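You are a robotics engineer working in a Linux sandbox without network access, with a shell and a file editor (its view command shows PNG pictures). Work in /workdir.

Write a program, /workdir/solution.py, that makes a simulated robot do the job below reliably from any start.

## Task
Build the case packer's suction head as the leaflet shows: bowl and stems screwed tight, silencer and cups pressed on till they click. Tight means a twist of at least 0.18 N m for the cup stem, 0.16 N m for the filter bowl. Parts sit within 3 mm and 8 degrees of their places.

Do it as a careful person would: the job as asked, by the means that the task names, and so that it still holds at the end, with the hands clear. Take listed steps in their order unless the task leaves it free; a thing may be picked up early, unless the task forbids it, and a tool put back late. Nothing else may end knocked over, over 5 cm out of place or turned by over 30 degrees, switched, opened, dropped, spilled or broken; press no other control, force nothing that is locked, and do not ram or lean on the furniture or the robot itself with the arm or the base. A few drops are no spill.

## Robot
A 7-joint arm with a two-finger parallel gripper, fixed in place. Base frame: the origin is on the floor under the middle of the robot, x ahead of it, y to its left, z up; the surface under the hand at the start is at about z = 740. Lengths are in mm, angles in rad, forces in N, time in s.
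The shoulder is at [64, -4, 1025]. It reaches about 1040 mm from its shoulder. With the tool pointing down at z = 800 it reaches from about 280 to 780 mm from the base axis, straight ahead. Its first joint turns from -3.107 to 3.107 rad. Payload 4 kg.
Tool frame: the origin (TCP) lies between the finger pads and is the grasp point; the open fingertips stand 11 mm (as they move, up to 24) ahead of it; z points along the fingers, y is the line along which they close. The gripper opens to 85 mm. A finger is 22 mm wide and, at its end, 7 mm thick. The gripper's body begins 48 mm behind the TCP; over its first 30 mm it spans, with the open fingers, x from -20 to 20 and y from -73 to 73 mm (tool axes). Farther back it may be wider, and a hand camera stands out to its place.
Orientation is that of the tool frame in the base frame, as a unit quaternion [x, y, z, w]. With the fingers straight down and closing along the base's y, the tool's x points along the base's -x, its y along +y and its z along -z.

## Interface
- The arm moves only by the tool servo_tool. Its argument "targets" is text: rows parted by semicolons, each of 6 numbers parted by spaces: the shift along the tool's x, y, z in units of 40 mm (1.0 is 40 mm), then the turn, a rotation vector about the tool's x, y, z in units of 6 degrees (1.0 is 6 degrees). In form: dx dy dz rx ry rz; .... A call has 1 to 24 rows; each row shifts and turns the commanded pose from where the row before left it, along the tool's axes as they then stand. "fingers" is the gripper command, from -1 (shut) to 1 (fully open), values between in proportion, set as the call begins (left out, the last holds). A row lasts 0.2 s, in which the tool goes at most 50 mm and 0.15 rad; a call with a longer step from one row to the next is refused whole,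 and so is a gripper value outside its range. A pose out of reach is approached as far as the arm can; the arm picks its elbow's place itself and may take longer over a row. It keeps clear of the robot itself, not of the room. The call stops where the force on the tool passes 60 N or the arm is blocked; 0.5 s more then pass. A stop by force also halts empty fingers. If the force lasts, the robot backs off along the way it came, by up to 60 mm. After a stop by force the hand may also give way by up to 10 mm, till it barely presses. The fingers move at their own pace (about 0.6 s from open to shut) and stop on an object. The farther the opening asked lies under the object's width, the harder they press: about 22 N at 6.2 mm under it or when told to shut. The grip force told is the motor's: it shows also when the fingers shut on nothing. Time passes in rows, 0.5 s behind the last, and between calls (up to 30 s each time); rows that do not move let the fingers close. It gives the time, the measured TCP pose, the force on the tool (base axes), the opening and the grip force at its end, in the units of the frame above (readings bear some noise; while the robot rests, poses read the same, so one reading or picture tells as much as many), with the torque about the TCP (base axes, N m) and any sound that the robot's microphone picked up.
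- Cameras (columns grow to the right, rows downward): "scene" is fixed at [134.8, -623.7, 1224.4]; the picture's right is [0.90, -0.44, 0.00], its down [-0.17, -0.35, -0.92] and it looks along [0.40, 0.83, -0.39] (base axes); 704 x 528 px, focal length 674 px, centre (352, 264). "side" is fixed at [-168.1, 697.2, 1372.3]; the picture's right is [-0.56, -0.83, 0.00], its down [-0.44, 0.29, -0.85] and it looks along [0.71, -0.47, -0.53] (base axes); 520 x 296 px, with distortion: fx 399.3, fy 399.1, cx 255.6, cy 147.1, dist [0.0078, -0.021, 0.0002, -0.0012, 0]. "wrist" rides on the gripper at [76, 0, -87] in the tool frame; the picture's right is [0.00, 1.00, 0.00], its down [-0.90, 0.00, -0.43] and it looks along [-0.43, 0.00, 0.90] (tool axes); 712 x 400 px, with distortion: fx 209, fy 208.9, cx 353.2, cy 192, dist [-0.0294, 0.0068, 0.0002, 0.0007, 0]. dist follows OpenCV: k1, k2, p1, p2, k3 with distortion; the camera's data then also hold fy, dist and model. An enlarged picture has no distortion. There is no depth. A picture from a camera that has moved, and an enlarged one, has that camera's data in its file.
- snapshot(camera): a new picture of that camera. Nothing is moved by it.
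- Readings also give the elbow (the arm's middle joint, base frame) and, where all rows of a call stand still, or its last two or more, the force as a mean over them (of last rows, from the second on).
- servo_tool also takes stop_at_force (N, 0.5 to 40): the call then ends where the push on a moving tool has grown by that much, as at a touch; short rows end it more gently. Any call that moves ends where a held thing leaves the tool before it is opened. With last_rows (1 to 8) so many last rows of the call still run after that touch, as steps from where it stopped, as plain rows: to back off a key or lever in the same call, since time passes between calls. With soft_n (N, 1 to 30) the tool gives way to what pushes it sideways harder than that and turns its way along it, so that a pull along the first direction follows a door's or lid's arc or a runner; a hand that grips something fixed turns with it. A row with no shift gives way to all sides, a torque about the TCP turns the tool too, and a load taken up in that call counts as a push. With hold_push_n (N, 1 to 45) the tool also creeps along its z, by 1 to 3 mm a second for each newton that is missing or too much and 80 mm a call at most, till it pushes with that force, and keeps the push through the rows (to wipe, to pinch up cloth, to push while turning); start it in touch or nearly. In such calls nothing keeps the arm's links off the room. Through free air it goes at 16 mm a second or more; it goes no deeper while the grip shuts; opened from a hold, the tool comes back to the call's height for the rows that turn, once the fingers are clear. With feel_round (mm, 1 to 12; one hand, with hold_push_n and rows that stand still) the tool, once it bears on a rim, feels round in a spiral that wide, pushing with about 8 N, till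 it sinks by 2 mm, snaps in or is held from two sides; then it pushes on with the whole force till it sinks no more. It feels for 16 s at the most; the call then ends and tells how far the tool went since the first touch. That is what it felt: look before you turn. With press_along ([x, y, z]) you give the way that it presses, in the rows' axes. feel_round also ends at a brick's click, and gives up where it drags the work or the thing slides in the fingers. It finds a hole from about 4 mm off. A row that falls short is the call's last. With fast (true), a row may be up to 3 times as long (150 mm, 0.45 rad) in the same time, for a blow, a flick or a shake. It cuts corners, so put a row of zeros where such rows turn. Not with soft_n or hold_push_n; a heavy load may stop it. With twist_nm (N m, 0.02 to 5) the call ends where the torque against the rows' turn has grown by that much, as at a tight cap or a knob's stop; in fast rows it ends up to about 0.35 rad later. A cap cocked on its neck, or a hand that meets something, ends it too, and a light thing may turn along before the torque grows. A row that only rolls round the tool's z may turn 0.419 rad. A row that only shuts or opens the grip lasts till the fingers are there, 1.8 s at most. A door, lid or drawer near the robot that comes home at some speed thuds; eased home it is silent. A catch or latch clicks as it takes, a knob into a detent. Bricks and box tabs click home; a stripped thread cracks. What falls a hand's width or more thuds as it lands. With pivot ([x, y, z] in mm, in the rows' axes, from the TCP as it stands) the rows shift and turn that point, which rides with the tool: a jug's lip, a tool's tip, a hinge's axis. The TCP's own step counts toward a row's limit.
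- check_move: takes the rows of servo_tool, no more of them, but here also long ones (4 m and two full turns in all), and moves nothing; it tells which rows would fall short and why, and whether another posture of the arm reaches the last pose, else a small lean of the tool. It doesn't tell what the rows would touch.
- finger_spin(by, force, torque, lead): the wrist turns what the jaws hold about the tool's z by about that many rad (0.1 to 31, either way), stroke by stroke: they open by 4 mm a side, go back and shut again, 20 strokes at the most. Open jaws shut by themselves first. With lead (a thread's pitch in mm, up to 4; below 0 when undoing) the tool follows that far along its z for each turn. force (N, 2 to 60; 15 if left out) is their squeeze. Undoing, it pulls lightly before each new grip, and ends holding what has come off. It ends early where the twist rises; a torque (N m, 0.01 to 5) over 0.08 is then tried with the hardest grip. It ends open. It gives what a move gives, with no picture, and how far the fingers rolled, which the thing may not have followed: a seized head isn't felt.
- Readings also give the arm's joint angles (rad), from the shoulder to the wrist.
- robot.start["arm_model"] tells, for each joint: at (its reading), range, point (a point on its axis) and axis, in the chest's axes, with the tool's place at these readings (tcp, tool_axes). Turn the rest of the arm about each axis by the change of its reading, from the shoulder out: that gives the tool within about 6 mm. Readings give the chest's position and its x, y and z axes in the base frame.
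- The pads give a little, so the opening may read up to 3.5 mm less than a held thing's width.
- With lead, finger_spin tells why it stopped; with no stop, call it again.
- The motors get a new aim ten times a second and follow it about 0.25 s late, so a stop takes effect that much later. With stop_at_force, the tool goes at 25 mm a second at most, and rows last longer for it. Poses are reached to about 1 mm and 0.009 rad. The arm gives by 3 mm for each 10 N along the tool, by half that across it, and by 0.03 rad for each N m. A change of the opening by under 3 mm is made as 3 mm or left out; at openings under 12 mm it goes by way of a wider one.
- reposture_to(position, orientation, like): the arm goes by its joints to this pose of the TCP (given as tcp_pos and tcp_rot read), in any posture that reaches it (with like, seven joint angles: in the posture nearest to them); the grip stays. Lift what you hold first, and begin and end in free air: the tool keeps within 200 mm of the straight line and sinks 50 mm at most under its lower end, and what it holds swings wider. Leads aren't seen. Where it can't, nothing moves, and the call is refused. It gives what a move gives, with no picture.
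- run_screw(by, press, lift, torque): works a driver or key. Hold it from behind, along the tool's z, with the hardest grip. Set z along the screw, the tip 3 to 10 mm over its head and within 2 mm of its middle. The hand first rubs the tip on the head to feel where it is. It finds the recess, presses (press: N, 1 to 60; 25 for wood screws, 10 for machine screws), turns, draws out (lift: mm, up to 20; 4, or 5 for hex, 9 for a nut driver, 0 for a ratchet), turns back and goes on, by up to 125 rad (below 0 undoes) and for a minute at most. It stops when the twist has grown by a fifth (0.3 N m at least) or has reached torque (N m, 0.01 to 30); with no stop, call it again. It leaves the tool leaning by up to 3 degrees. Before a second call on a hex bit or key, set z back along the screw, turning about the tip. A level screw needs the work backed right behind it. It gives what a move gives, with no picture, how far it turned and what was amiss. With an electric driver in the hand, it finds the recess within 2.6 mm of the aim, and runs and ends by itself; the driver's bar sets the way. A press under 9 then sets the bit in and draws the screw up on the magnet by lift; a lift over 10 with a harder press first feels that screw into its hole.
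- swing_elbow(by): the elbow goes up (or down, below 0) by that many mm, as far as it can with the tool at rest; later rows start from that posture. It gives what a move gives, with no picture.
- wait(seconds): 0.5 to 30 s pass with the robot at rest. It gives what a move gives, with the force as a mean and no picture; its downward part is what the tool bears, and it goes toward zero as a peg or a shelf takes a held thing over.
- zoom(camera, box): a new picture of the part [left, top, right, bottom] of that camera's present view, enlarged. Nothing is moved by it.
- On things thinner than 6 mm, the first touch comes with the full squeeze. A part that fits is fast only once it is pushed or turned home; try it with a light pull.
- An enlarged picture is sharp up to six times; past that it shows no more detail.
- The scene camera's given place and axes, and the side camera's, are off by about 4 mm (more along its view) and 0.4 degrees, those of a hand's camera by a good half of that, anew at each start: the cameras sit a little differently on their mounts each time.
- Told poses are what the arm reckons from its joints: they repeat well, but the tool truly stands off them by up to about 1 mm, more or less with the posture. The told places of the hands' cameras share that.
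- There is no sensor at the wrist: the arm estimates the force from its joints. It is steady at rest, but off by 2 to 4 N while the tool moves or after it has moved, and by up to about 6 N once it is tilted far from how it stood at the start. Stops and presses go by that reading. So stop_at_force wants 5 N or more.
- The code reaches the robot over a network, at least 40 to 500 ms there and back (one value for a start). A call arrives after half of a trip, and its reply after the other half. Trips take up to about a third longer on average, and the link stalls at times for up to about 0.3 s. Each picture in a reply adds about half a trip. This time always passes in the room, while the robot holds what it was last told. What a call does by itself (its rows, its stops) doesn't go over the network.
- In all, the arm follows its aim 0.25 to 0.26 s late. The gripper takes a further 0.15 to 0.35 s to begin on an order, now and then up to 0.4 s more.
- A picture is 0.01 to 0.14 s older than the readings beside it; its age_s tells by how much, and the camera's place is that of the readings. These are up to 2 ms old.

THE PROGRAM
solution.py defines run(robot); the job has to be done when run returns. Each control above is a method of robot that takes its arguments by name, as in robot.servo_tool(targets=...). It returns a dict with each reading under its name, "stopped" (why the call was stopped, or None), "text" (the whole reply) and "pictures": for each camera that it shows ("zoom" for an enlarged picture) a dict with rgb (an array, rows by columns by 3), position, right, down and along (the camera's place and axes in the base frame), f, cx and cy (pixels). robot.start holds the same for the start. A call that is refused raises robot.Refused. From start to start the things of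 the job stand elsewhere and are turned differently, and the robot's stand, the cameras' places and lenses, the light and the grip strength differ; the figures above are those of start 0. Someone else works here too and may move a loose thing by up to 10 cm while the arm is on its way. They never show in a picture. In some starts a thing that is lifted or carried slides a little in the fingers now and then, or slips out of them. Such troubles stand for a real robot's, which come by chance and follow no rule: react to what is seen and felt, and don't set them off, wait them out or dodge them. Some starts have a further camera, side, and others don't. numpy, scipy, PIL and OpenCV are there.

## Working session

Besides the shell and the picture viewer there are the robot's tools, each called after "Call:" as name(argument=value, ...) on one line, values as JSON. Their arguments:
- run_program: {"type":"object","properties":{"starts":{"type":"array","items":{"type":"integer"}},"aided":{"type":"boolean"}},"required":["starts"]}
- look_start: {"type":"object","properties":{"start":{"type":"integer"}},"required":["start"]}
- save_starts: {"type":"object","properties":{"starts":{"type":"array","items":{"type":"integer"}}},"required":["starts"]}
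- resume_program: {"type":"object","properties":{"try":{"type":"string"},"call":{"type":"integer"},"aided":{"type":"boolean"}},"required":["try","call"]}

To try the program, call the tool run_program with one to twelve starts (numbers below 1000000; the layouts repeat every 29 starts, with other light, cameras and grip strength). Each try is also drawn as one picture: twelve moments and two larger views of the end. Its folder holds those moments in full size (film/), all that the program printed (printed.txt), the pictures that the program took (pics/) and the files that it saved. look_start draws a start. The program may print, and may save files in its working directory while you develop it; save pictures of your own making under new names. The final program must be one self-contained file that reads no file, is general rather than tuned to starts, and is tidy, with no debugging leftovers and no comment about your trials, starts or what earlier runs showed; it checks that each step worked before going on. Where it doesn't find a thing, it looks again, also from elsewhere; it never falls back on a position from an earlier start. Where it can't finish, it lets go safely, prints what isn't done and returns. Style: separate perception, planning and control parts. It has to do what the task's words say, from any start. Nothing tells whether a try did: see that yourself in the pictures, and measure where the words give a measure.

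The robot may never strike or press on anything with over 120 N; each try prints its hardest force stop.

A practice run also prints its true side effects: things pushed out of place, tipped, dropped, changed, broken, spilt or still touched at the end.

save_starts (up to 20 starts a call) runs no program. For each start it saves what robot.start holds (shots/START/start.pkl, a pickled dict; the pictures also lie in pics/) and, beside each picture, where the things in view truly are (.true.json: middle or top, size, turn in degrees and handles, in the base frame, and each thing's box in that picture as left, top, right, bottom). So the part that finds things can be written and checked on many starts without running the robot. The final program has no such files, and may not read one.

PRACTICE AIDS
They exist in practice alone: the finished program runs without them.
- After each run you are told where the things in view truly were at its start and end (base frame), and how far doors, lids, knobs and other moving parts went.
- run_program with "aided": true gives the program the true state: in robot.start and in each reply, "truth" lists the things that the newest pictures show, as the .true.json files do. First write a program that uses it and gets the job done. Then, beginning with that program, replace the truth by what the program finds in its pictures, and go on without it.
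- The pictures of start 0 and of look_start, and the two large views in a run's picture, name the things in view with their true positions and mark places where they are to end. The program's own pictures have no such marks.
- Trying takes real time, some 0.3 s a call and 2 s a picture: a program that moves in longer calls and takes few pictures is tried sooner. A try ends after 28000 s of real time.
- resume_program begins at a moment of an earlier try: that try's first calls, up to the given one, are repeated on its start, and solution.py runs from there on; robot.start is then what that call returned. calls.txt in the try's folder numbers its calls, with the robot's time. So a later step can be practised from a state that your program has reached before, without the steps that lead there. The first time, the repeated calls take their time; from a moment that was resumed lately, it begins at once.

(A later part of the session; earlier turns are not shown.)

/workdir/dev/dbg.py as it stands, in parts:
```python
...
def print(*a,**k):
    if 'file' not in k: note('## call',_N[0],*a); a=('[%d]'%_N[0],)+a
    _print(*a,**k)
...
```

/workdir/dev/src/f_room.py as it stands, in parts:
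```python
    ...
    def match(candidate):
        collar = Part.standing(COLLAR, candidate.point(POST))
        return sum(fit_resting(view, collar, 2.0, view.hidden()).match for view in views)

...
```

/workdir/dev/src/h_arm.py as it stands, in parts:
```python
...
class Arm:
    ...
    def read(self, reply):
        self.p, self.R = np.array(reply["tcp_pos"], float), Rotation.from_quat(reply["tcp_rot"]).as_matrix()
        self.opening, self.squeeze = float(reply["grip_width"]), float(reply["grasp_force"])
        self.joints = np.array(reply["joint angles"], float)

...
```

```bash
cd /workdir; cat dev/src/g_plan.py
```

```text
# ======================================================================================
# Planning
# ======================================================================================


@dataclass(frozen=True)
class Handling:
    """How a kind of part is gripped."""
    width: float        # the opening that the fingers read on it
    height: float       # where on the standing part the pads bear
    overlap: float      # how far the fingertips reach past that place
    lying_height: float  # the same on the lying part
    give: float = 4.5   # how much less than that width they may read


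HANDLING = {
    ELEMENT: Handling(23.4, 29.0, 9.0, 20.0),
    BOWL: Handling(45.2, 25.0, 11.0, 24.0),
    SILENCER: Handling(18.0, 25.0, 9.0, 20.0),
    RING: Handling(23.5, 6.0, 4.5, 4.0),
    STEM: Handling(25.6, 14.0, 8.5, 15.0),
    STRAINER: Handling(12.0, 15.5, 5.0, 10.0),
    CUP: Handling(38.0, 33.0, 9.0, 27.0, give=15.0),
}
LIGHT_GRIP = 36.0   # the opening that holds a cup and leaves it round enough to go on its stem
TIP_CLEARANCE = 1.5
MOVE = 4.0      # the cost of setting a part down and taking it anew
LEAN_RANGE = np.radians([-62, 42])
TOPPLING_SLANT = 0.86
MAX_ROLL = 1.75
HOVER = 30.0    # how high over the table a part is held before it is set down
MAX_SAG = 35.0  # how far a part can slide down between the pads and still be held

# Arcs of views round the arm's base: the camera's radius, the tool's tilt and the azimuths, in degrees.
ONE_VIEW = ((430.0, -8, (0,)),)
PLAIN_ARCS = ((430.0, -8, (62, 31, 0, -31, -62)), (725.0, -27, (-50, -30, -10, 10, 30, 50)))
STAGGERED_ARCS = ((420.0, 6, (48, 16, -16, -48)), (600.0, -10, (-60, -40, -20, 0, 20, 40, 60)),
                  (760.0, -32, (40, 20, 0, -20, -40)))


@lru_cache(maxsize=None)
def hand_points(opening):
    return np.vstack([box.surface(6.0 if box.half[0] < 12 else 10.0) for box in finger_boxes(opening)]
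                     + [box.surface(17.0) for box in BODY_BOXES])


def wrist_of(pose):
    return pose.p - WRIST_TO_TCP * pose.R[:, 2] - SHOULDER


def easy_yaw(point):
    """The yaw that leaves the last joint in the middle of its range: the camera on the far side."""
    return np.pi + np.arctan2(point[1] - SHOULDER[1], point[0] - SHOULDER[0])


def roll_of(pose):
    return wrap(pose.yaw - easy_yaw(SHOULDER + wrist_of(pose)))


def joints_for(pose):
    """The joint angles with the elbow straight up, or None out of the arm's range."""
    wrist = wrist_of(pose)
    cosine = (wrist @ wrist - UPPER_ARM ** 2 - FOREARM ** 2) / (2 * UPPER_ARM * FOREARM)
    if abs(cosine) > 1:
        return None
    base, elbow = np.arctan2(wrist[1], wrist[0]), np.arccos(cosine)
    shoulder = (np.arctan2(norm(wrist[:2]), wrist[2])
                - np.arctan2(FOREARM * np.sin(elbow), UPPER_ARM + FOREARM * cosine))
    hand = (rot_z(base) @ rot_y(shoulder + elbow)).T @ pose.R @ rot_z(np.pi)
    swivel, bend = -np.arctan2(hand[1, 2], hand[0, 2]), np.arccos(np.clip(hand[2, 2], -1, 1))
    roll = -np.arctan2(hand[2, 1], -hand[2, 0])
    if abs(swivel) > np.pi / 2:
        swivel, bend, roll = wrap(swivel + np.pi), -bend, wrap(roll + np.pi)
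    return np.array([base, shoulder, 0.0, elbow, swivel, bend, roll])


def reachable(pose):
    joints = joints_for(pose)
    return (WRIST_RANGE[0] < norm(wrist_of(pose)) < WRIST_RANGE[1] and abs(roll_of(pose)) < MAX_ROLL
            and abs(joints[5]) < WRIST_BEND_LIMIT and abs(joints[6]) < 2.6)


def strain(pose):
    """A cost that grows as the arm nears being stretched or folded."""
    distance, (folded, stretched) = norm(wrist_of(pose)), WRIST_RANGE
    return float(ramp(distance, stretched - 35, stretched) + ramp(-distance, -folded - 25, -folded))


class Room:
    """What the robot knows of the table and the things on it."""

    def __init__(self, plate, furniture, table, facing):
        self.plate, self.furniture = plate, furniture
        self.table, self.facing = table, facing     # its outline, and its azimuth from the arm's base
        self.loose, self.mounted = [], []

    @property
    def fixed(self):
        return self.plate.boxes + self.plate.fittings + self.furniture + self.mounted

    def on_table(self, point, margin):
        return cv2.pointPolygonTest(self.table, (float(point[0]), float(point[1])), True) > margin

    def add(self, part):
        self.remove(part)
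        self.loose.insert(0, part)

    def remove(self, part):
        self.loose = [other for other in self.loose if norm(other.middle - part.middle) > 6]

    def in_front_of(self, part, eye):
        """The known things that may hide some of a loose part from there."""
        support = self.support(part)
        upright = [thing for thing in self.plate.fittings + self.mounted
                   if not support or norm((thing.middle - eye)[:2]) < norm((part.middle - eye)[:2])]
        return [thing for thing in [self.plate.slab] + upright if thing not in support]

    def at_site(self, point):
        """The fittings and mounted parts that stand at that place, from the lowest up."""
        return [part for part in self.plate.fittings + self.mounted if norm((part.foot - point)[:2]) < 5]

    def support(self, part):
        """What a loose part rests on, other than the table."""
        return [self.plate.slab] + self.at_site(part.middle) if part.bottom > PLATE_Z - 10 else []

    def gap(self, points, without=(), enough=25.0):
        """The least distance from the points to anything but the table, at most `enough`."""
        points = points[np.argsort(points[:, 2])]
        low, high = points.min(0), points.max(0)
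        for thing in self.fixed + self.loose:
            extent = (np.abs(thing.R) @ thing.half if isinstance(thing, Box)
                      else np.abs(thing.axis) * thing.kind.length / 2 + thing.kind.radius)
            reach = extent + max(enough, 0.0)
            if (thing.middle + reach > low).all() and (thing.middle - reach < high).all() and thing not in without:
                near = points[:np.searchsorted(points[:, 2], thing.middle[2] + reach[2]) + 1]
                enough = min(enough, thing.distance(near).min())
        return enough

    def hand_gap(self, pose, opening, held=None, without=(), enough=25.0):
        """The room left round the hand and what it holds (given in the tool's frame)."""
        points = hand_points(round(opening))
        behind_pads = points[points[:, 2] < fingertip(opening) - 30]
        enough = min(enough, pose.p[2] + (behind_pads @ pose.R[2]).min() - TABLE_Z)
        if held is not None:
            points = np.vstack([points, held.circles(held.kind.profile, 12).reshape(-1, 3)])
        return self.gap(pose.p + points @ pose.R.T, without, enough)

    def in_the_jaws(self, pick):
        """Whether the closing fingers would meet another loose part."""
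        near = [other for other in self.loose if 6 < norm(other.middle - pick.part.middle) < 80]
        return any(other.distance(pick.grasp.p + hand_points(round(opening)) @ pick.grasp.R.T).min() < 0
                   for other in near for opening in (pick.width, (pick.width + pick.opening) / 2))


@dataclass
class Pick:
    """A way to take a part.

    `lean` is the tool's tilt that sets it down as wanted, `slack` how much wider than the part the
    fingers open, `aside` how far they stand off its middle. A shallow grip uses the pads' very ends.
    """
    part: Part
    yaw: float
    tilt: float
    lean: float
    endwise: bool = False
    slack: float = 16.0
    aside: float = 0.0
    shallow: bool = False

    @property
    def width(self):
        return self.part.kind.length if self.endwise else HANDLING[self.part.kind].width

    @property
    def opening(self):
        return min((self.part.kind.length if self.endwise else 2 * self.part.kind.radius) + self.slack, WIDE_OPEN)

    @property
    def ready_to_mount(self):
        return self.part.upright and self.tilt == 0.0 and self.aside == 0.0 and not self.shallow

    @cached_property
    def grasp(self):
        """The pose at which the pads cover the place to hold while their low corner stays clear."""
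        part, how = self.part, HANDLING[self.part.kind]
        sin, cos = abs(np.sin(self.tilt)), np.cos(self.tilt)
        if part.lies:
            height, overlap = part.kind.length / 2 if self.endwise else how.lying_height, 7.0
        else:
            height, overlap = how.height if part.upright else part.kind.length / 2, how.overlap
        overlap = 2.5 if self.shallow else overlap
        spare = part.at(height)[2] - part.bottom - TIP_CLEARANCE
        share = min(1.0, spare / (overlap * cos + PAD_HALF * sin))
        overlap, inset = share * overlap, share * PAD_HALF
        if part.lies and self.lean != self.tilt and not part.kind.flat:
            height = max(height, overlap * sin + (2 * PAD_HALF - inset) * cos + 2.0)
        x, _, z = Pose(STILL, self.yaw, self.tilt).R.T
        return Pose(part.at(height) - (fingertip(self.width) - overlap) * z
                    + np.sign(self.tilt) * (inset - PAD_HALF) * x + self.aside * heading(self.yaw), self.yaw, self.tilt)

    @cached_property
    def standoff(self):
        """The pose from which the camera sees the whole part beyond the fingertips."""
        grasp = self.grasp
        held = self.part.into(grasp)
        nearest = held.circles(held.kind.profile, 12)[..., 2].min()
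        return grasp.backed(fingertip(self.opening) - nearest + 16.0)


def pick_options(part):
    """All ways to take the part, each with a cost for the moves that it leaves to be done."""
    def moves_only(cost, pick):
        asides = (0.0, 7.0, -7.0) if abs(pick.tilt) < 0.45 else (0.0,)
        return [(cost + abs(pick.tilt) + 0.2 * abs(aside), replace(pick, aside=aside)) for aside in asides]

    tilts = np.radians([0, 12, -12, 24, -24, 32, -36, 40, -45, -54, -61])
    options = []
    if part.lies:
        for way in [part] + ([replace(part, axis=-part.axis)] if part.kind.reversible else []):
            for sign, yaw in ((1, way.yaw), (-1, way.yaw + np.pi)):
                for tilt in tilts:
                    lean = tilt + sign * (TOPPLING_SLANT if part.kind.flat else np.pi / 2 - np.arcsin(way.axis[2]))
                    options.append((MOVE + abs(tilt) + abs(lean) ** 2 - 1.2, Pick(way, yaw, tilt, lean)))
                    options += moves_only(2 * MOVE, Pick(way, yaw, tilt, tilt))
                    if not part.kind.soft:
                        options += moves_only(2 * MOVE + 1, Pick(way, yaw + np.pi / 2, tilt, tilt, endwise=True))
                    options += [(2 * MOVE + 1 + abs(tilt) + 4 * abs(skew),
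                                 Pick(way, yaw + skew, tilt, tilt, slack=16 + 45 * abs(skew)))
                                for skew in (0.22, -0.22, 0.44, -0.44)]
    else:
        for yaw in easy_yaw(part.middle) + np.radians(np.arange(-105, 106, 15)):
            options += [(0.0, Pick(part, yaw, 0.0, 0.0))] if part.upright else []
            for tilt in tilts:
                options += moves_only(MOVE if part.upright else 3 * MOVE, Pick(part, yaw, tilt, tilt))
                if tilt and not part.upright:
                    lean = tilt - np.sign(tilt) * (np.pi / 2 + lying_rise(part.kind))
                    options.append((2 * MOVE, Pick(part, yaw, tilt, lean)))
    return [(cost, pick) for cost, pick in options if LEAN_RANGE[0] < pick.lean < LEAN_RANGE[1]]


def tight_options(part, plate):
    """More finely graded ways that only get a part out of a tight place."""
    if part.lies:
        moves, tilts, asides = 2, (0, 7, -7, 16, -16), (0.0, 8.0, -8.0)
        ways = [(part.yaw + quarter * np.pi / 2 + skew, quarter % 2 == 1, abs(skew))
                for quarter in range(0, 4, 2 if part.kind.soft else 1) for skew in np.linspace(-0.6, 0.6, 9)]
    else:
        moves, tilts, asides = 1 if part.upright else 3, (0, 3, -3, 6, -6, 9, -9, 16, -16), (0.0, 4.0, -4.0, 8.0, -8.0)
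        ways = [(plate.yaw + quarter * np.pi / 2, False, 0.0) for quarter in range(4)]
    return [(moves * MOVE + 1.5 + abs(tilt) + 0.2 * abs(aside) + 4 * skew + shallow,
             Pick(part, yaw, tilt, tilt, endwise, 16 + (15 if endwise else 45) * skew, aside, shallow))
            for yaw, endwise, skew in ways if skew < 0.35 or not endwise
            for tilt in np.radians(tilts) for aside in asides for shallow in (False, True)]


def lying_rise(kind):
    return np.arcsin(Part.lying(kind, (0.0, 0.0), 0.0, 0.0).axis[2])


def cheapest(options, price):
    """The option with the least sum of its own cost and its price, which is never below zero."""
    best, best_total = None, np.inf
    for cost, option in sorted(options, key=lambda entry: entry[0]):
        if cost >= best_total:
            break
        total = cost + price(option)
        if total < best_total:
            best, best_total = option, total
    return best, best_total


def crowding(gap, ample, least):
    """The price of passing things this closely."""
    return np.inf if gap < least else 7.0 * (max(ample - gap, 0.0) / ample) ** 2


def plan_pick(room, part, shunned=(), dearest=np.inf, ignoring=()):
    """The best way to take the part, and its cost; shunned are poses that the arm failed to reach."""
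    def price(pick):
        grasp = pick.grasp
        if not (reachable(grasp) and reachable(pick.standoff)) or is_among(grasp, shunned):
            return np.inf
        gap, standoff, held = 9.0, pick.standoff, pick.part.into(grasp)
        for pose, carried in ((grasp, None), (standoff, held), (grasp.backed(15.0), None),
                              (standoff.shifted(20 * UP), held), (standoff.shifted(45 * UP), held)):
            gap = room.hand_gap(pose, pick.opening, carried, [part, *room.support(part), *ignoring], gap)
            if gap < 0.5:
                return np.inf
        return (crowding(gap, 9.0, 0.5) + crowding(gap, 2.5, 0.5) + 3 * MOVE * room.in_the_jaws(pick)
                + 0.3 * abs(roll_of(grasp)) + strain(grasp))

    options = [option for option in pick_options(part) + tight_options(part, room.plate) if option[0] < dearest]
    return cheapest(options + [(cost + 0.8, replace(pick, slack=pick.slack - 8)) for cost, pick in options], price)


def plan_fetch(room, parts, hand, shunned):
    """The best way to take one of the parts, else a neighbour that is in the way; those on the plate go first."""
    def best(candidates):
        plans = [plan_pick(room, part, shunned) for part in candidates]
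        plans = [(cost + norm(pick.part.middle - hand.p) / 1000 - 20 * bool(room.support(pick.part)), pick)
                 for pick, cost in plans if pick]
        return min(plans, key=lambda plan: plan[0])[1] if plans else None

    return best(parts) or best(other for part in parts for other in room.loose
                               if other is not part and norm(other.middle - part.middle) < 110
                               and plan_pick(room, part, shunned, ignoring=[other])[0])


def is_among(pose, others):
    return any(abs(wrap(pose.yaw - other.yaw)) < 0.2 and abs(pose.tilt - other.tilt) < 0.1
               and norm((pose.p - other.p)[:2]) < 70 for other in others)


def plan_set_down(room, held, width, lean, start, shunned=()):
    """The pose that rests the held part on a free spot where it is easy to take again."""
    def price(pose):
        gap = 20.0
        for step, opening in ((pose, width + 14), (pose.shifted(35 * UP), width), (pose.backed(50.0), width + 14)):
            gap = room.hand_gap(step, opening, enough=gap)
        resting = held.out_of(pose)
        if gap < 4.0 or resting.upright:
            return crowding(gap, 20.0, 4.0)
        moves_left = 1 if resting.lies else 2
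        next_cost = plan_pick(room, resting, shunned, (moves_left + 0.9) * MOVE)[1]
        return crowding(gap, 20.0, 4.0) + next_cost - moves_left * MOVE

    options = []
    for radius in np.arange(380.0, 700.0, 35.0):
        for azimuth in room.facing + np.radians(np.arange(-54, 55, 4.5)):
            spot = radius * heading(azimuth) + (TABLE_Z + 15) * UP
            free = room.gap(np.array([spot, spot + 25 * UP]), enough=110.0)
            if free < 45 or not room.on_table(spot, 90) or any(norm((spot - bad.p)[:2]) < 90 for bad in shunned):
                continue
            for roll in (0.0, 0.55, -0.55, 1.1, -1.1, 1.6, -1.6):
                pose = Pose(spot, easy_yaw(spot) + roll, lean)
                resting = held.out_of(pose)
                pose = pose.shifted(np.r_[(spot - resting.middle)[:2], TABLE_Z - resting.bottom])
                if all(map(reachable, (pose, pose.shifted((HOVER + MAX_SAG) * UP), pose.backed(50.0)))):
                    way = norm(spot - start.p) + norm(spot[:2] - room.plate.xy)
                    options.append((way / 400 + (110 - free) / 25 + 0.6 * abs(roll) + 2 * strain(pose), pose))
    return cheapest(options, price)[0]


def plan_mount(room, seated, held, opening):
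    """The pose, straight from above, that puts the held part where it is to sit."""
    def price(pose):
        return crowding(room.hand_gap(pose, opening, without=room.support(seated), enough=10.0), 10.0, -3.0)

    options = []
    for roll in np.radians(np.arange(-90, 91, 15)):
        pose = Pose(seated.foot, easy_yaw(seated.foot) + roll)
        pose = pose.shifted(seated.foot - held.out_of(pose).foot)
        if reachable(pose):
            options.append((0.5 * abs(roll), pose))
    return cheapest(options, price)[0]


def plan_nudge(room, part, yaw):
    """A pick round a part on its site, crosswise to that yaw and as wide as there is room for; or None."""
    picks = [Pick(part, yaw + turn, 0.0, 0.0, slack=slack)
             for slack in (44, 28, 14) for turn in (np.pi / 2, -np.pi / 2)]
    return next((pick for pick in picks if reachable(pick.grasp)
                 and room.hand_gap(pick.grasp, pick.opening, without=room.support(part)) > 2.0), None)


def sweep(start, goal):
    """Poses a row apart that swing the wrist round the arm's base from start to goal."""
    def polar(pose):
        wrist = wrist_of(pose)
        return np.array([norm(wrist[:2]), np.arctan2(wrist[1], wrist[0]), pose.p[2], roll_of(pose), pose.tilt])

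    def pose_at(share):
        radius, azimuth, z, roll, tilt = first + share * (last - first)
        pose = Pose(SHOULDER + radius * heading(azimuth), np.pi + azimuth + roll, tilt)
        return pose.shifted(WRIST_TO_TCP * pose.R[:, 2]).at_height(z)

    first, last = polar(start), polar(goal)
    rough = [pose_at(share) for share in np.linspace(0, 1, 9)]
    count = 8 * max(max(norm(b.p - a.p) / 45, np.hypot(b.yaw - a.yaw, b.tilt - a.tilt) / 0.135)
                    for a, b in zip(rough, rough[1:]))
    return [pose_at(share) for share in np.linspace(0, 1, int(count) + 2)[1:]]


def plan_route(room, start, goal, opening, held=None):
    """Up, across and down to the goal, no higher than it takes to pass over everything."""
    best_gap, best = -np.inf, None
    for z in [goal.p[2]] + [z for z in np.arange(800.0, 1020.0, 30.0) if z > goal.p[2] + 10]:
        ends = [pose if pose.p[2] >= z else within_reach(pose.at_height(z)) for pose in (start, goal)]
        routes = [sweep(*ends)]
        if z > 900:
            middle = routes[0][len(routes[0]) // 2]
            drawn_in = within_reach(middle, 420.0)
            routes.append(sweep(ends[0], drawn_in) + sweep(drawn_in, ends[1]))
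        for across_way in routes:
            gap = 22.0
            if norm((goal.p - start.p)[:2]) > 12 or abs(wrap(goal.yaw - start.yaw)) + abs(goal.tilt - start.tilt) > 0.1:
                for pose in across_way[:-1] or across_way:
                    gap = room.hand_gap(pose, opening, held, enough=gap)
                    if held is not None:
                        gap = min(gap, held.out_of(pose).bottom - TABLE_Z)
                    if gap <= best_gap:
                        break
            if gap > best_gap:
                best_gap, best = gap, [ends[0]] + across_way + [goal]
            if best_gap >= 22.0:
                return best
    return best


def within_reach(pose, limit=WRIST_RANGE[1] + 3):
    """The pose, moved toward or away from the arm's base if the wrist would be out of range."""
    wrist = wrist_of(pose)
    low, high = (np.sqrt(max(distance ** 2 - wrist[2] ** 2, 0.0)) for distance in (WRIST_RANGE[0] - 6, limit))
    radius = norm(wrist[:2])
    return pose.shifted((np.clip(radius, low, high) / radius - 1) * wrist * (1, 1, 0))


def camera_at(position, yaw, tilt=0.0):
    """The tool pose that puts the camera there."""
    pose = Pose(np.asarray(position, float), yaw, tilt)
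    return pose.shifted(-pose.R @ CAMERA_IN_TOOL)


def survey_poses(arcs, facing, start):
    """Poses for views along the arcs, which are centred on `facing`, beginning on the side where the hand is."""
    side = 1.0 if start.p @ heading(facing + np.pi / 2) > 0 else -1.0
    spots = [(radius * heading(facing + side * np.radians(azimuth)) + 1090 * UP, np.radians(tilt))
             for radius, tilt, azimuths in arcs for azimuth in azimuths]
    return [within_reach(camera_at(spot, easy_yaw(spot), tilt)) for spot, tilt in spots]


def calibration_poses(plate):
    """Views of the plate from two heights and all round, the camera always over the plate.

    The two from its ends tell a turn of the plate from a turn of the camera on its mount.
    """
    poses = []
    views = (-90, 235, 0), (0, 235, -105), (0, 235, 105), (90, 235, 0), (45, 160, 0), (-45, 160, 0)
    for roll, height, aside in views:
        yaw = easy_yaw(plate.point((0.0, 0.0))) + np.radians(roll)
        spot = (aside, 0.0) - 0.45 * PLATE_HALF * heading(yaw - plate.yaw)[:2]
        poses.append(within_reach(camera_at(plate.point(np.clip(spot, 6 - PLATE_HALF, PLATE_HALF - 6), height), yaw)))
    return poses


def plan_looks(room, point):
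    """Poses for wide views of a place from two sides."""
    poses = []
    for roll in (0.55, -0.55):
        options = []
        for height in (270.0, 320.0):
            for tilt in np.radians([-10, -22, -34]):
                for back in (0.0, 70.0, 140.0):
                    yaw = easy_yaw(point) + roll
                    spot = np.array([*point[:2], TABLE_Z + height]) + (back - 30) * heading(yaw)
                    pose = camera_at(spot, yaw, tilt)
                    if reachable(pose):
                        options.append((height / 100 + abs(tilt + back / 300 + 0.15) * 3 + back / 70, pose))
        best = cheapest(options, lambda pose: crowding(room.hand_gap(pose, WIDE_OPEN), 25.0, 15.0))[0]
        poses += [best] if best else []
    return poses


def settled(part):
    """How a part that is let go on the table will rest."""
    if part.lies:
        return Part.lying(part.kind, part.middle, part.yaw, TABLE_Z)
    return Part(part.kind, np.r_[part.middle[:2], TABLE_Z + part.kind.length / 2], UP if part.upright else -UP)


def centred(held, endwise):
    """The part, in the tool's frame, after the closing pads have centred and squared it."""
    axis = np.array([0.0, np.sign(held.axis[1]), 0.0]) if endwise else unit(held.axis * (1, 0, 1))
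    return Part(held.kind, held.middle * (1, 0, 1), axis)


def squared_up(held, lean):
    """The lean nearest to the given one at which the held part would rest as it is let go."""
    pose = Pose(STILL, 0.0, lean)
    now = held.out_of(pose)
    if abs(now.axis[1]) > 0.7 or held.kind.flat:
        return lean
    wanted = settled(now).axis
    return float(np.clip(lean + wrap(np.arctan2(wanted[2], wanted[0]) - np.arctan2(now.axis[2], now.axis[0])),
                         *LEAN_RANGE))


def adapted(room, pick, seen):
    """The pick for the part as a close look shows it, or None if it has to be planned anew."""
    if seen.axis @ pick.part.axis < 0.9:
        return None
    pick = replace(pick, part=seen, yaw=pick.yaw + (wrap(seen.yaw - pick.part.yaw) if seen.lies else 0.0))
    clear = room.hand_gap(pick.grasp, pick.opening, without=room.support(seen)) >= 0.5
    return pick if clear and reachable(pick.grasp) and reachable(pick.standoff) else None
```

```bash
cd /workdir; cat dev/src/a_geom.py dev/src/b_model.py
```

```text
"""Builds the case packer's suction head: filter, bowl, silencer, rings, stems, strainers, cups.

Lengths are in mm, angles in rad, forces in N; positions are in the robot's base frame.
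"""
from contextlib import suppress
from copy import copy
from dataclasses import dataclass, replace
from functools import cached_property, lru_cache

import cv2
import numpy as np
from scipy.optimize import least_squares
from scipy.spatial.transform import Rotation

cv2.setNumThreads(1)
cv2.ipp.setUseIPP(False)

# ======================================================================================
# Geometry
# ======================================================================================

UP = np.array([0.0, 0.0, 1.0])
STILL = np.zeros(3)


def dot(a, b):
    return np.einsum("...i,...i->...", a, b)


def norm(v):
    return np.sqrt(dot(v, v))


def unit(v):
    return v / np.maximum(norm(v), 1e-12)[..., None]


def wrap(angle):
    return (angle + np.pi) % (2 * np.pi) - np.pi


def heading(yaw):
    return np.array([np.cos(yaw), np.sin(yaw), 0.0])


def rot(vector):
    return cv2.Rodrigues(np.asarray(vector, float))[0]


def rot_y(angle):
    return rot([0.0, angle, 0.0])


def rot_z(angle):
    return rot([0.0, 0.0, angle])


def across(axis):
    """Two unit vectors, as rows, at right angles to the axis and to each other."""
    x, y, z = axis
    yaw = np.arctan2(y, x)
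    cos, sin = np.cos(yaw), np.sin(yaw)
    return np.array([[sin, -cos, 0.0], [z * cos, z * sin, -np.hypot(x, y)]])


@lru_cache(maxsize=None)
def unit_circle(samples):
    turn = np.linspace(0, 2 * np.pi, samples, endpoint=False)
    return np.stack([np.cos(turn), np.sin(turn)], 1)


@dataclass(eq=False)
class Pose:
    """A tool pose whose fingers close along a level line.

    The camera stands opposite heading(yaw). With tilt > 0 the fingers lean toward
    heading(yaw) and the camera is on the low side.
    """
    p: np.ndarray
    yaw: float
    tilt: float = 0.0

    @cached_property
    def R(self):
        return rot_z(self.yaw) @ rot_y(np.pi - self.tilt)

    def shifted(self, by):
        return Pose(self.p + by, self.yaw, self.tilt)

    def at_height(self, z):
        return self.shifted((z - self.p[2]) * UP)

    def backed(self, distance):
        return self.shifted(-distance * self.R[:, 2])


# ======================================================================================
# What is known beforehand: the kit, the plate, the hand and the arm
# ======================================================================================

TABLE_Z = 740.0
PLATE_Z = 788.0
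PLATE_HALF = np.array([111.6, 65.5])
PLATE_THICK = 14.0
FOOT_HALF = np.array([135.0, 42.0])
STUDS = ((88.0, 43.0), (88.0, -43.0), (-88.0, 43.0), (-88.0, -43.0))
POST = (28.0, 0.0)
NIPPLE = (-36.0, 0.0)
LEAFLET_HALF_WIDTH = 210.0
LEAFLET_HEIGHT = 265.0
LEAFLET_LEAN = 0.48


@dataclass(frozen=True, eq=False)
class Kind:
    """A solid of revolution, standing as it is to be mounted."""
    name: str
    profile: tuple              # (height, radius) from foot to top
    colours: tuple              # (up to height, colour)
    rims: tuple = ()            # (height, radius) of other circles that show: bore mouths and seams
    count: int = 1
    reversible: bool = False    # both ends alike
    rolls_on: tuple = None      # heights of the two circles it lies on, if they differ
    soft: bool = False          # squashes in a grip

    @property
    def length(self):
        return self.profile[-1][0]

    @cached_property
    def radius(self):
        return max(r for _, r in self.profile)

    @property
    def flat(self):
        """Whether it falls on its face by itself when it is let go at a slant."""
        return self.length < self.radius

    def radius_at(self, height):
        heights, radii = np.array(self.profile).T
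        return np.interp(height, heights + 1e-6 * np.arange(len(heights)), radii, -9.0, -9.0)


ELEMENT = Kind("filter element", ((0, 11.6), (0.5, 12), (35.5, 12), (36, 11.6)), ((36, "pale"),),
               rims=((1, 5.5), (35, 5.5)), reversible=True)
BOWL = Kind("filter bowl", ((0, 23.7), (14, 23.7), (14, 22.6), (45, 22.5), (50.2, 18.6)),
            ((14, "dark"), (50.2, "clear")), rims=((14, 19.7),))
SILENCER = Kind("silencer", ((0, 8.3), (0.7, 9), (36.6, 9), (38, 7.7)),
                ((14, "dark"), (32, "pale"), (38, "dark")), rims=((13.8, 9), (32.1, 9)))
RING = Kind("spacer ring", ((0, 11.5), (0.5, 12), (7.5, 12), (8, 11.5)), ((8, "red"),),
            rims=((0.6, 5.3), (7.4, 5.3)), count=4, reversible=True)
STEM = Kind("cup stem", ((0, 12.3), (0.7, 13), (15, 13), (16, 12), (16, 7.5), (31, 7.5), (32, 12.1), (36, 12.1),
                         (36, 9), (49.3, 9), (50, 8.3)), ((50, "brass"),),
            rims=((42.8, 9), (49.5, 6.4)), count=4, rolls_on=(15, 36))
STRAINER = Kind("dust strainer", ((0, 4.9), (1.3, 6), (17.7, 6), (19, 4.9)), ((19, "steel"),),
                count=4, reversible=True)
CUP = Kind("suction cup", ((0, 13), (12, 13), (20, 19), (25.7, 13.4), (38.2, 20), (39, 20)), ((39, "blue"),),
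           count=4, rolls_on=(20, 39), soft=True)

STUD = Kind("stud", ((0, 5), (17, 5), (18, 4)), ((18, "steel"),))
COLLAR = Kind("collar", ((0, 18.2), (8, 18.2)), ((8, "steel"),), ((8, 14.7),))
PIN = Kind("post", ((0, 5), (19, 5), (20, 4)), ((20, "steel"),))
HEX_NIPPLE = Kind("nipple", ((0, 8), (5, 8), (5, 4), (19, 4), (20, 3)), ((20, "steel"),))


@dataclass(eq=False)
class Part:
    """A solid of revolution in the room; its axis points from foot to top."""
    kind: Kind
    middle: np.ndarray
    axis: np.ndarray

    @staticmethod
    def standing(kind, foot):
        return Part(kind, np.asarray(foot, float) + UP * kind.length / 2, UP)

    @staticmethod
    def lying(kind, xy, yaw, level):
        """The part on its side, its top toward heading(yaw)."""
        low, high = kind.rolls_on or (1e-3, kind.length - 1e-3)
        r_low, r_high = (kind.radius_at(np.array([h - 0.01, h + 0.01])).max() if kind.rolls_on
                         else kind.radius for h in (low, high))
        rise = np.arctan2(r_high - r_low, high - low)
        z = level + r_low * np.cos(rise) + (kind.length / 2 - low) * np.sin(rise)
        return Part(kind, np.array([xy[0], xy[1], z]), np.cos(rise) * heading(yaw) + np.sin(rise) * UP)

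    @property
    def foot(self):
        return self.at(0.0)

    @property
    def top(self):
        return self.at(self.kind.length)

    @property
    def yaw(self):
        return np.arctan2(self.axis[1], self.axis[0])

    @property
    def lies(self):
        return abs(self.axis[2]) < 0.7

    @property
    def upright(self):
        return self.axis[2] > 0.7

    @property
    def bottom(self):
        heights, radii = np.array(self.kind.profile).T
        return np.min(self.foot[2] + heights * self.axis[2] - radii * norm(self.axis[:2]))

    def at(self, height):
        return self.middle + (height - self.kind.length / 2) * self.axis

    def shifted(self, by):
        return Part(self.kind, self.middle + by, self.axis)

    def turned(self, vector):
        return Part(self.kind, self.middle, rot(vector) @ self.axis)

    def end_for_end(self):
        """The part at rest in the same place, the other way round."""
        if self.lies:
            return Part.lying(self.kind, self.middle, self.yaw + np.pi, self.bottom)
        return Part(self.kind, self.middle, -self.axis)

    def into(self, pose):
        """The part in the frame of the tool at that pose."""
        return Part(self.kind, pose.R.T @ (self.middle - pose.p), pose.R.T @ self.axis)

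    def out_of(self, pose):
        """The part, given in the tool's frame, in the room."""
        return Part(self.kind, pose.p + pose.R @ self.middle, pose.R @ self.axis)

    def local(self, points):
        """Height along the axis and distance from it."""
        offset = points - self.foot
        height = offset @ self.axis
        return height, np.sqrt(np.maximum(dot(offset, offset) - height ** 2, 0.0))

    def contains(self, points, skin=0.0):
        height, radius = self.local(points)
        return radius < np.minimum(self.kind.radius_at(height - skin), self.kind.radius_at(height + skin)) - skin

    def distance(self, points):
        """Signed distance to the cylinder that encloses the part."""
        height, radius = self.local(points)
        half = self.kind.length / 2
        return box_distance(np.stack([np.abs(height - half) - half, radius - self.kind.radius], -1))

    def circles(self, nodes, samples):
        """Points of the circles (height, radius), as [circle, sample, xyz]."""
        heights, radii = np.array(nodes, float).T[:, :, None, None]
        return self.foot + heights * self.axis + radii * (unit_circle(samples) @ across(self.axis))

    def bounds(self, margin):
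        """Points that enclose the part with a margin."""
        radius = self.kind.radius + margin
        return self.circles([(-margin / 2, radius), (self.kind.length + margin / 2, radius)], 8).reshape(-1, 3)


def box_distance(excess):
    """Signed distance to a box, from how far each coordinate lies beyond the half size."""
    return norm(np.maximum(excess, 0.0)) + np.minimum(np.maximum.reduce(np.moveaxis(excess, -1, 0).copy()), 0.0)


@dataclass(eq=False)
class Box:
    middle: np.ndarray
    R: np.ndarray
    half: np.ndarray

    @staticmethod
    def level(xy, yaw, half, low, high):
        return Box(np.array([xy[0], xy[1], (low + high) / 2]), rot_z(yaw), np.array([*half, (high - low) / 2]))

    def distance(self, points):
        return box_distance(np.abs((points - self.middle) @ self.R) - self.half)

    def corners(self, margin=0.0):
        signs = np.array([(x, y, z) for x in (-1, 1) for y in (-1, 1) for z in (-1, 1)])
        return self.middle + (signs * (self.half + margin)) @ self.R.T

    def out_of(self, pose):
        return Box(pose.p + pose.R @ self.middle, pose.R @ self.R, self.half)

    def surface(self, spacing):
        grids = [np.linspace(-h, h, int(np.ceil(2 * h / spacing)) + 1) for h in self.half]
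        points = np.stack(np.meshgrid(*grids), -1).reshape(-1, 3)
        return self.middle + points[(np.abs(points) > self.half - 1e-6).any(1)] @ self.R.T


@dataclass(eq=False)
class Plate:
    """The manifold plate; heading(yaw) points to the end that has the collar."""
    xy: np.ndarray
    yaw: float

    def point(self, xy, height=0.0):
        return np.array([*self.xy, PLATE_Z + height]) + rot_z(self.yaw) @ np.array([*xy, 0.0])

    def covers(self, point, margin=0.0):
        return (np.abs(rot_z(-self.yaw)[:2, :2] @ (point[:2] - self.xy)) < PLATE_HALF + margin).all()

    @cached_property
    def slab(self):
        return Box.level(self.xy, self.yaw, PLATE_HALF + 0.5, PLATE_Z - PLATE_THICK, PLATE_Z)

    @cached_property
    def boxes(self):
        return [self.slab, Box.level(self.xy, self.yaw, FOOT_HALF, TABLE_Z, TABLE_Z + 9),
                Box.level(self.xy, self.yaw, (85.0, FOOT_HALF[1]), TABLE_Z, PLATE_Z)]

    @cached_property
    def fittings(self):
        return [Part.standing(kind, self.point(xy)) for kind, xy in
                [(STUD, stud) for stud in STUDS] + [(COLLAR, POST), (PIN, POST), (HEX_NIPPLE, NIPPLE)]]


CAMERA_IN_TOOL = np.array([75.7, 0.0, -87.0])
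PAD_HALF = 11.0
WIDE_OPEN = 85.0


def fingertip(opening):
    """How far the fingertips stand ahead of the TCP."""
    return np.sqrt(57.15 ** 2 - (opening / 2 - 5.7) ** 2) - 32.7


def span_box(x, y, z):
    low, high = np.array([x, y, z], float).T
    return Box((low + high) / 2, np.eye(3), np.abs(high - low) / 2)


def link_box(start, end, half_width, radius):
    """The box round a link between two pins (y, z)."""
    start, end = np.array([0.0, *start]), np.array([0.0, *end])
    along, x = unit(end - start), heading(0.0)
    return Box((start + end) / 2, np.stack([x, np.cross(along, x), along], 1),
               np.array([half_width, radius, norm(end - start) / 2 + radius]))


def finger_boxes(opening):
    """The palm, the fingers and their links in the tool's frame."""
    tip, half = fingertip(opening), opening / 2
    boxes = [span_box((-19, 19), (-22, 22), (-96, -48)), span_box((-20, 20), (-43, 43), (-96, -66))]
    for side in (-1, 1):
        joint, knuckle = (side * (half + 7.5), tip - 44.5), (side * (half + 25.5), tip - 51)
        crank = (side * (55 + 7 * opening / WIDE_OPEN), -64 - 23 * opening / WIDE_OPEN)
        boxes += [span_box((-PAD_HALF, PAD_HALF), (side * half, side * (half + 7.5)), (tip - 38, tip)),
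                  span_box((-7.5, 7.5), (side * half, side * (half + 13.5)), (tip - 42, tip - 5)),
                  link_box(joint, knuckle, 13.5, 6.5), link_box(knuckle, crank, 13.5, 6.5),
                  link_box(joint, (side * 13.2, -77.5), 19.5, 6.5)]
    return boxes


BODY_BOXES = [span_box((-38, 38), (-40, 40), (-145, -96)),
              span_box((-62, -38), (-18, 18), (-124, -78)),
              span_box((38, 98), (-22, 22), (-130, -78)),
              span_box((38, 84), (-46, 46), (-180, -143)),
              span_box((-44, 44), (-44, 44), (-355, -145))]

SHOULDER = np.array([60.0, 0.0, 1024.6])
UPPER_ARM, FOREARM, WRIST_TO_TCP = 420.8, 314.4, 309.5
WRIST_RANGE = (262.0, 724.0)
WRIST_BEND_LIMIT = 1.93
```

```bash
cd /workdir; cat dev/mkstate.py dev/state.py dev/x6.py dev/build.sh; cat > /tmp/t12.py <<'EOF'
import glob,re,collections
C=collections.Counter(); N=collections.Counter()
for f in sorted(glob.glob('/workdir/runs/0[23]*/log.txt')):
    if int(f.split('/')[3][:3])<25: continue
    kind=None; per=[]
    for l in open(f):
        m=re.match(r'\s+choose (\w+)',l)
        if m: kind=m.group(1); N[kind]+=1
        if l.startswith('## call') and 'slipped' in l: C[kind]+=1; per.append(kind)
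    if per: print(f.split('/')[3],per)
print(C,N)
EOF
python3 /tmp/t12.py
```

```text
# mkstate.py run ndone -> dev/state.py (embedded room for resumed experiments)
import sys,pickle,glob,numpy as np
d=pickle.load(open(sorted(glob.glob(f'/workdir/runs/{sys.argv[1]}*'))[0]+'/room.pkl','rb'))
L=lambda a:np.asarray(a).tolist()
open('/workdir/dev/state.py','w').write(f'''
def restore(job):
    job.arm.mount=np.array({L(d['mount'])})
    job.room=Room(Plate(np.array({L(d['plate'][0])}),{float(d['plate'][1])}),[Box(*map(np.array,b)) for b in {[[L(x) for x in b] for b in d['furniture']]}],np.array({L(d['table'])},np.float32))
    job.done=list(STEPS[:{sys.argv[2]}]); job.room.mounted=[job.seated(s) for s in job.done]
''')

def restore(job):
    job.arm.mount=np.array([-0.23924350424916344, 2.721889334874535, 2.1632193058923908, 0.13085305289740284, 1.5918407219100308, 1.6779966197389897])
    job.room=Room(Plate(np.array([645.13550802751, -150.224263932212]),1.5706860128206885),[Box(*map(np.array,b)) for b in [[[932.3324336055125, -166.51995198881536, 860.0319622603799], [[0.8812931914015247, 0.11320321376790671, 0.4588107923555558], [-0.10041067585443121, 0.9935718556765875, -0.0522748867223902], [-0.4617791755414829, 0.0, 0.8869949227792842]], [30.0, 214.0, 149.38078741739395]], [[949.2929041244246, -168.45235351446973, 746.0], [[0.9935718556765875, 0.11320321376790671, 0.0], [-0.11320321376790671, 0.9935718556765875, 0.0], [0.0, 0.0, 1.0]], [110.0, 214.0, 6.0]], [[989.0357783514881, -172.980482065186, 820.0], [[0.9935718556765875, 0.11320321376790671, 0.0], [-0.11320321376790671, 0.9935718556765875, 0.0], [0.0, 0.0, 1.0]], [70.0, 214.0, 80.0]], [[1034.7286376953125, 337.59747314453125, 790.0], [[0.9993628543485259, -0.03569153048507569, 0.0], [0.03569153048507569, 0.9993628543485259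, 0.0], [0.0, 0.0, 1.0]], [107.00638580322266, 136.98727416992188, 50.0]]]],np.array([[1032.0, 552.0], [1076.0, 548.0], [1080.0, 544.0], [1096.0, 488.0], [1100.0, 164.0], [1100.0, -84.0], [1096.0, -528.0], [916.0, -816.0], [912.0, -820.0], [876.0, -832.0], [844.0, -840.0], [804.0, -848.0], [772.0, -852.0], [264.0, -852.0], [256.0, -524.0], [256.0, 516.0], [264.0, 552.0]],np.float32))
    job.done=list(STEPS[:7]); job.room.mounted=[job.seated(s) for s in job.done]
def experiment(job):
    restore(job); arm=job.arm
    site=arm.p[:2].copy()
    def angle():
        r=arm.call('snapshot',camera='wrist')
        c=[t for t in (r['truth']['things'] if isinstance(r['truth'],dict) else r['truth']) if 'stem' in str(t.get('name',t)) and norm(np.array(t['centre'][:2])-site)<10]
        return int(c[0]['yaw']) if c else np.nan
    tz=lambda: arm.reply['wrist_torque'][2]
    def roll(a,n=1): return arm.run_rows([np.r_[0,0,0,0,0,a/n]]*n)
    print('tight at',angle(),'q7',arm.joints[6])
    for k in range(2):
        t=arm.spin(1.5,0.3); print('spin',t,angle(),arm.reply.get('fingers rolled'))
    arm.unwind(easy_yaw(arm.p))
    for rep in range(2):
        arm.grip(0); out=[]
        for i in range(12):
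            roll(-.035); out.append('%s:%.2f'%(angle(),tz()))
        print('undo',' '.join(out))
        arm.grip(36); roll(.3,2); arm.grip(0); out=[]
        roll(-.2,3)
        for i in range(36):
            roll(.0175); out.append('%s:%.2f'%(angle(),tz()))
        print('do',' '.join(out))
        arm.grip(36); print('released',angle()); arm.unwind(easy_yaw(arm.p))
        for k in range(2):
            t=arm.spin(1.5,0.3); print('spin',t,angle(),arm.reply.get('fingers rolled'))
        arm.unwind(easy_yaw(arm.p))
#!/bin/bash
cd /workdir; cat dev/src/*.py "$@" > solution.py; python3 -m py_compile solution.py && python3 -m pyflakes solution.py 2>/dev/null; wc -l solution.py
025_start30 ['cup']
025_start31 ['stem', 'stem', 'stem', 'strainer']
029_start36 ['cup', 'cup']
029_start37 ['stem']
029_start38 ['stem', 'strainer', 'cup']
029_start39 ['silencer', 'stem', 'stem']
029_start41 ['stem', 'cup']
030_start58 ['cup', 'cup']
030_start59 ['ring']
030_start60 ['stem', 'stem']
030_start62 ['stem', 'strainer']
030_start64 ['stem']
030_start65 ['stem', 'stem']
031_start45 ['cup']
031_start60 ['stem', 'stem']
031_start62 ['stem', 'stem', 'stem', 'cup']
031_start69 ['ring']
031_start72 ['cup']
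031_start74 ['stem', 'stem', 'stem', 'cup']
031_start76 ['ring', 'stem', 'stem', 'stem', 'stem']
031_start77 ['stem']
034_start26 ['stem', 'stem', 'stem', 'stem', 'stem', 'cup']
034_start50 ['silencer', 'stem', 'stem']
034_start51 ['stem', 'cup', 'cup', 'cup']
034_start52 ['stem', 'stem', 'stem']
034_start55 ['cup']
034_start56 ['cup']
035_start101 ['cup']
035_start106 ['stem', 'cup']
035_start84 ['stem', 'stem', 'cup', 'cup', 'cup', 'cup']
035_start86 ['ring', 'stem', 'strainer']
035_start89 ['cup']
035_start95 ['stem', 'stem']
035_start99 ['stem']
Counter({'stem': 45, 'cup': 24, 'strainer': 4, 'ring': 4, 'silencer': 2}) Counter({'stem': 727, 'cup': 359, 'strainer': 334, 'ring': 307, 'silencer': 173, 'bowl': 80, 'element': 78})
```

```bash
cd /workdir; cat > /tmp/t13.py <<'EOF'
import glob,re,collections
allg=[]
for f in sorted(glob.glob('/workdir/runs/0[23]*/log.txt')):
    if int(f.split('/')[3][:3])<29: continue
    kind=None; L=open(f).read().split('\n'); other=0; ev=[]
    moved=sum('measure_held False' in l for l in L)
    for i,l in enumerate(L):
        m=re.match(r'\s+choose (\w+)',l)
        if m: kind=m.group(1); ch=l
        if l.startswith('## call') and 'slipped' in l:
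            if kind!='cup': other+=1; continue
            prev=[x for x in L[i-12:i] if re.match(r'\d+ (servo|wait)',x)][-3:]
            ev.append(' ; '.join('%s w%s g%s'%(x.split()[2][:14],re.search(r'w: ([\d.]+)',x).group(1),re.search(r'g: ([\d.]+)',x).group(1)) for x in prev)+' '+(re.search(r"'n': \d+",prev[-1]).group(0))+' '+str(re.findall(r'in row \d+',prev[-1]))+' '+str(re.findall(r'heard: \w+',prev[-1])))
    for e in ev: print(f.split('/')[3],'other',other,'moved',moved,e)
EOF
python3 /tmp/t13.py
```

```text
029_start36 other 0 moved 3 grip<grip_ligh w35.1 g20.7 ; wait<grip_ligh w37.1 g1.2 ; take<fetch w37.1 g1.7 'n': 2 ['in row 1'] []
029_start36 other 0 moved 3 grip<grip_ligh w35.5 g18.3 ; wait<grip_ligh w37.1 g1.1 ; take<fetch w37.1 g0.8 'n': 2 ['in row 1'] []
029_start38 other 2 moved 2 wait<grip_ligh w36.8 g1.6 ; take<fetch w36.8 g2.4 ; travel<travel< w36.0 g0.1 'n': 13 ['in row 13'] ['heard: thud']
029_start41 other 1 moved 1 wait<grip_ligh w35.6 g2.0 ; take<fetch w36.3 g6.5 ; travel<travel< w35.6 g1.6 'n': 12 ['in row 1'] []
030_start58 other 0 moved 4 grip<grip_ligh w34.5 g17.0 ; wait<grip_ligh w37.2 g1.9 ; take<fetch w37.2 g1.4 'n': 2 ['in row 1'] []
030_start58 other 0 moved 4 grip<grip_ligh w36.9 g1.3 ; wait<grip_ligh w36.9 g1.6 ; take<fetch<res w35.7 g0.1 'n': 2 ['in row 2'] []
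031_start45 other 0 moved 2 grip<grip_ligh w34.1 g14.3 ; wait<grip_ligh w36.9 g0.8 ; take<fetch w36.9 g1.4 'n': 2 ['in row 1'] []
031_start62 other 3 moved 4 wait<grip_ligh w36.9 g2.3 ; take<fetch w36.9 g2.1 ; travel<travel< w35.9 g0.0 'n': 15 ['in row 10'] ['heard: thud']
031_start72 other 0 moved 6 wait<grip_ligh w35.7 g2.9 ; take<fetch w35.7 g2.5 ; travel<travel< w36.8 g0.0 'n': 13 ['in row 8'] ['heard: thud']
031_start74 other 3 moved 5 grip<grip_ligh w31.1 g9.2 ; wait<grip_ligh w36.4 g0.8 ; take<fetch w36.4 g0.8 'n': 2 ['in row 1'] []
034_start26 other 5 moved 8 wait<grip_ligh w36.8 g1.3 ; take<fetch w36.8 g1.4 ; travel<travel< w36.0 g0.0 'n': 10 ['in row 9'] ['heard: thud']
034_start51 other 1 moved 4 wait<grip_ligh w36.5 g1.6 ; take<fetch w36.0 g1.4 ; travel<travel< w36.5 g1.4 'n': 12 ['in row 7'] []
034_start51 other 1 moved 4 grip<grip_ligh w32.0 g12.7 ; wait<grip_ligh w36.5 g1.1 ; take<fetch w36.5 g0.9 'n': 2 ['in row 1'] []
034_start51 other 1 moved 4 wait<grip_ligh w36.8 g1.7 ; take<fetch w36.8 g1.6 ; travel<travel< w36.0 g0.1 'n': 14 ['in row 14'] []
034_start55 other 0 moved 3 grip<grip_ligh w36.8 g1.3 ; wait<grip_ligh w36.4 g1.2 ; take<fetch w36.4 g1.1 'n': 2 ['in row 1'] []
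034_start56 other 0 moved 1 grip<grip_ligh w35.6 g7.0 ; wait<grip_ligh w36.4 g1.2 ; take<fetch w36.4 g1.0 'n': 2 ['in row 1'] []
035_start101 other 0 moved 3 grip<grip_ligh w35.6 g5.6 ; wait<grip_ligh w36.4 g1.6 ; take<fetch w36.4 g0.8 'n': 2 ['in row 1'] []
035_start106 other 1 moved 1 wait<grip_ligh w37.3 g4.7 ; take<fetch w36.5 g1.7 ; travel<travel< w35.6 g0.1 'n': 10 ['in row 10'] ['heard: thud']
035_start84 other 2 moved 7 grip<grip_ligh w36.3 g1.7 ; wait<grip_ligh w36.3 g1.4 ; take<fetch w36.3 g0.7 'n': 2 ['in row 2'] []
035_start84 other 2 moved 7 wait<grip_ligh w36.3 g0.9 ; take<fetch<res w36.3 g1.1 ; travel<travel< w36.3 g1.3 'n': 9 ['in row 7'] []
035_start84 other 2 moved 7 grip<grip_ligh w33.6 g23.0 ; wait<grip_ligh w37.2 g1.0 ; take<fetch w37.2 g1.1 'n': 2 ['in row 1'] []
035_start84 other 2 moved 7 wait<grip_ligh w36.9 g1.0 ; take<fetch<res w36.3 g1.6 ; travel<travel< w36.3 g1.4 'n': 10 ['in row 6'] []
035_start89 other 0 moved 5 grip<grip_ligh w32.7 g10.6 ; wait<grip_ligh w37.0 g1.0 ; take<fetch w37.0 g1.2 'n': 2 ['in row 1'] []
```

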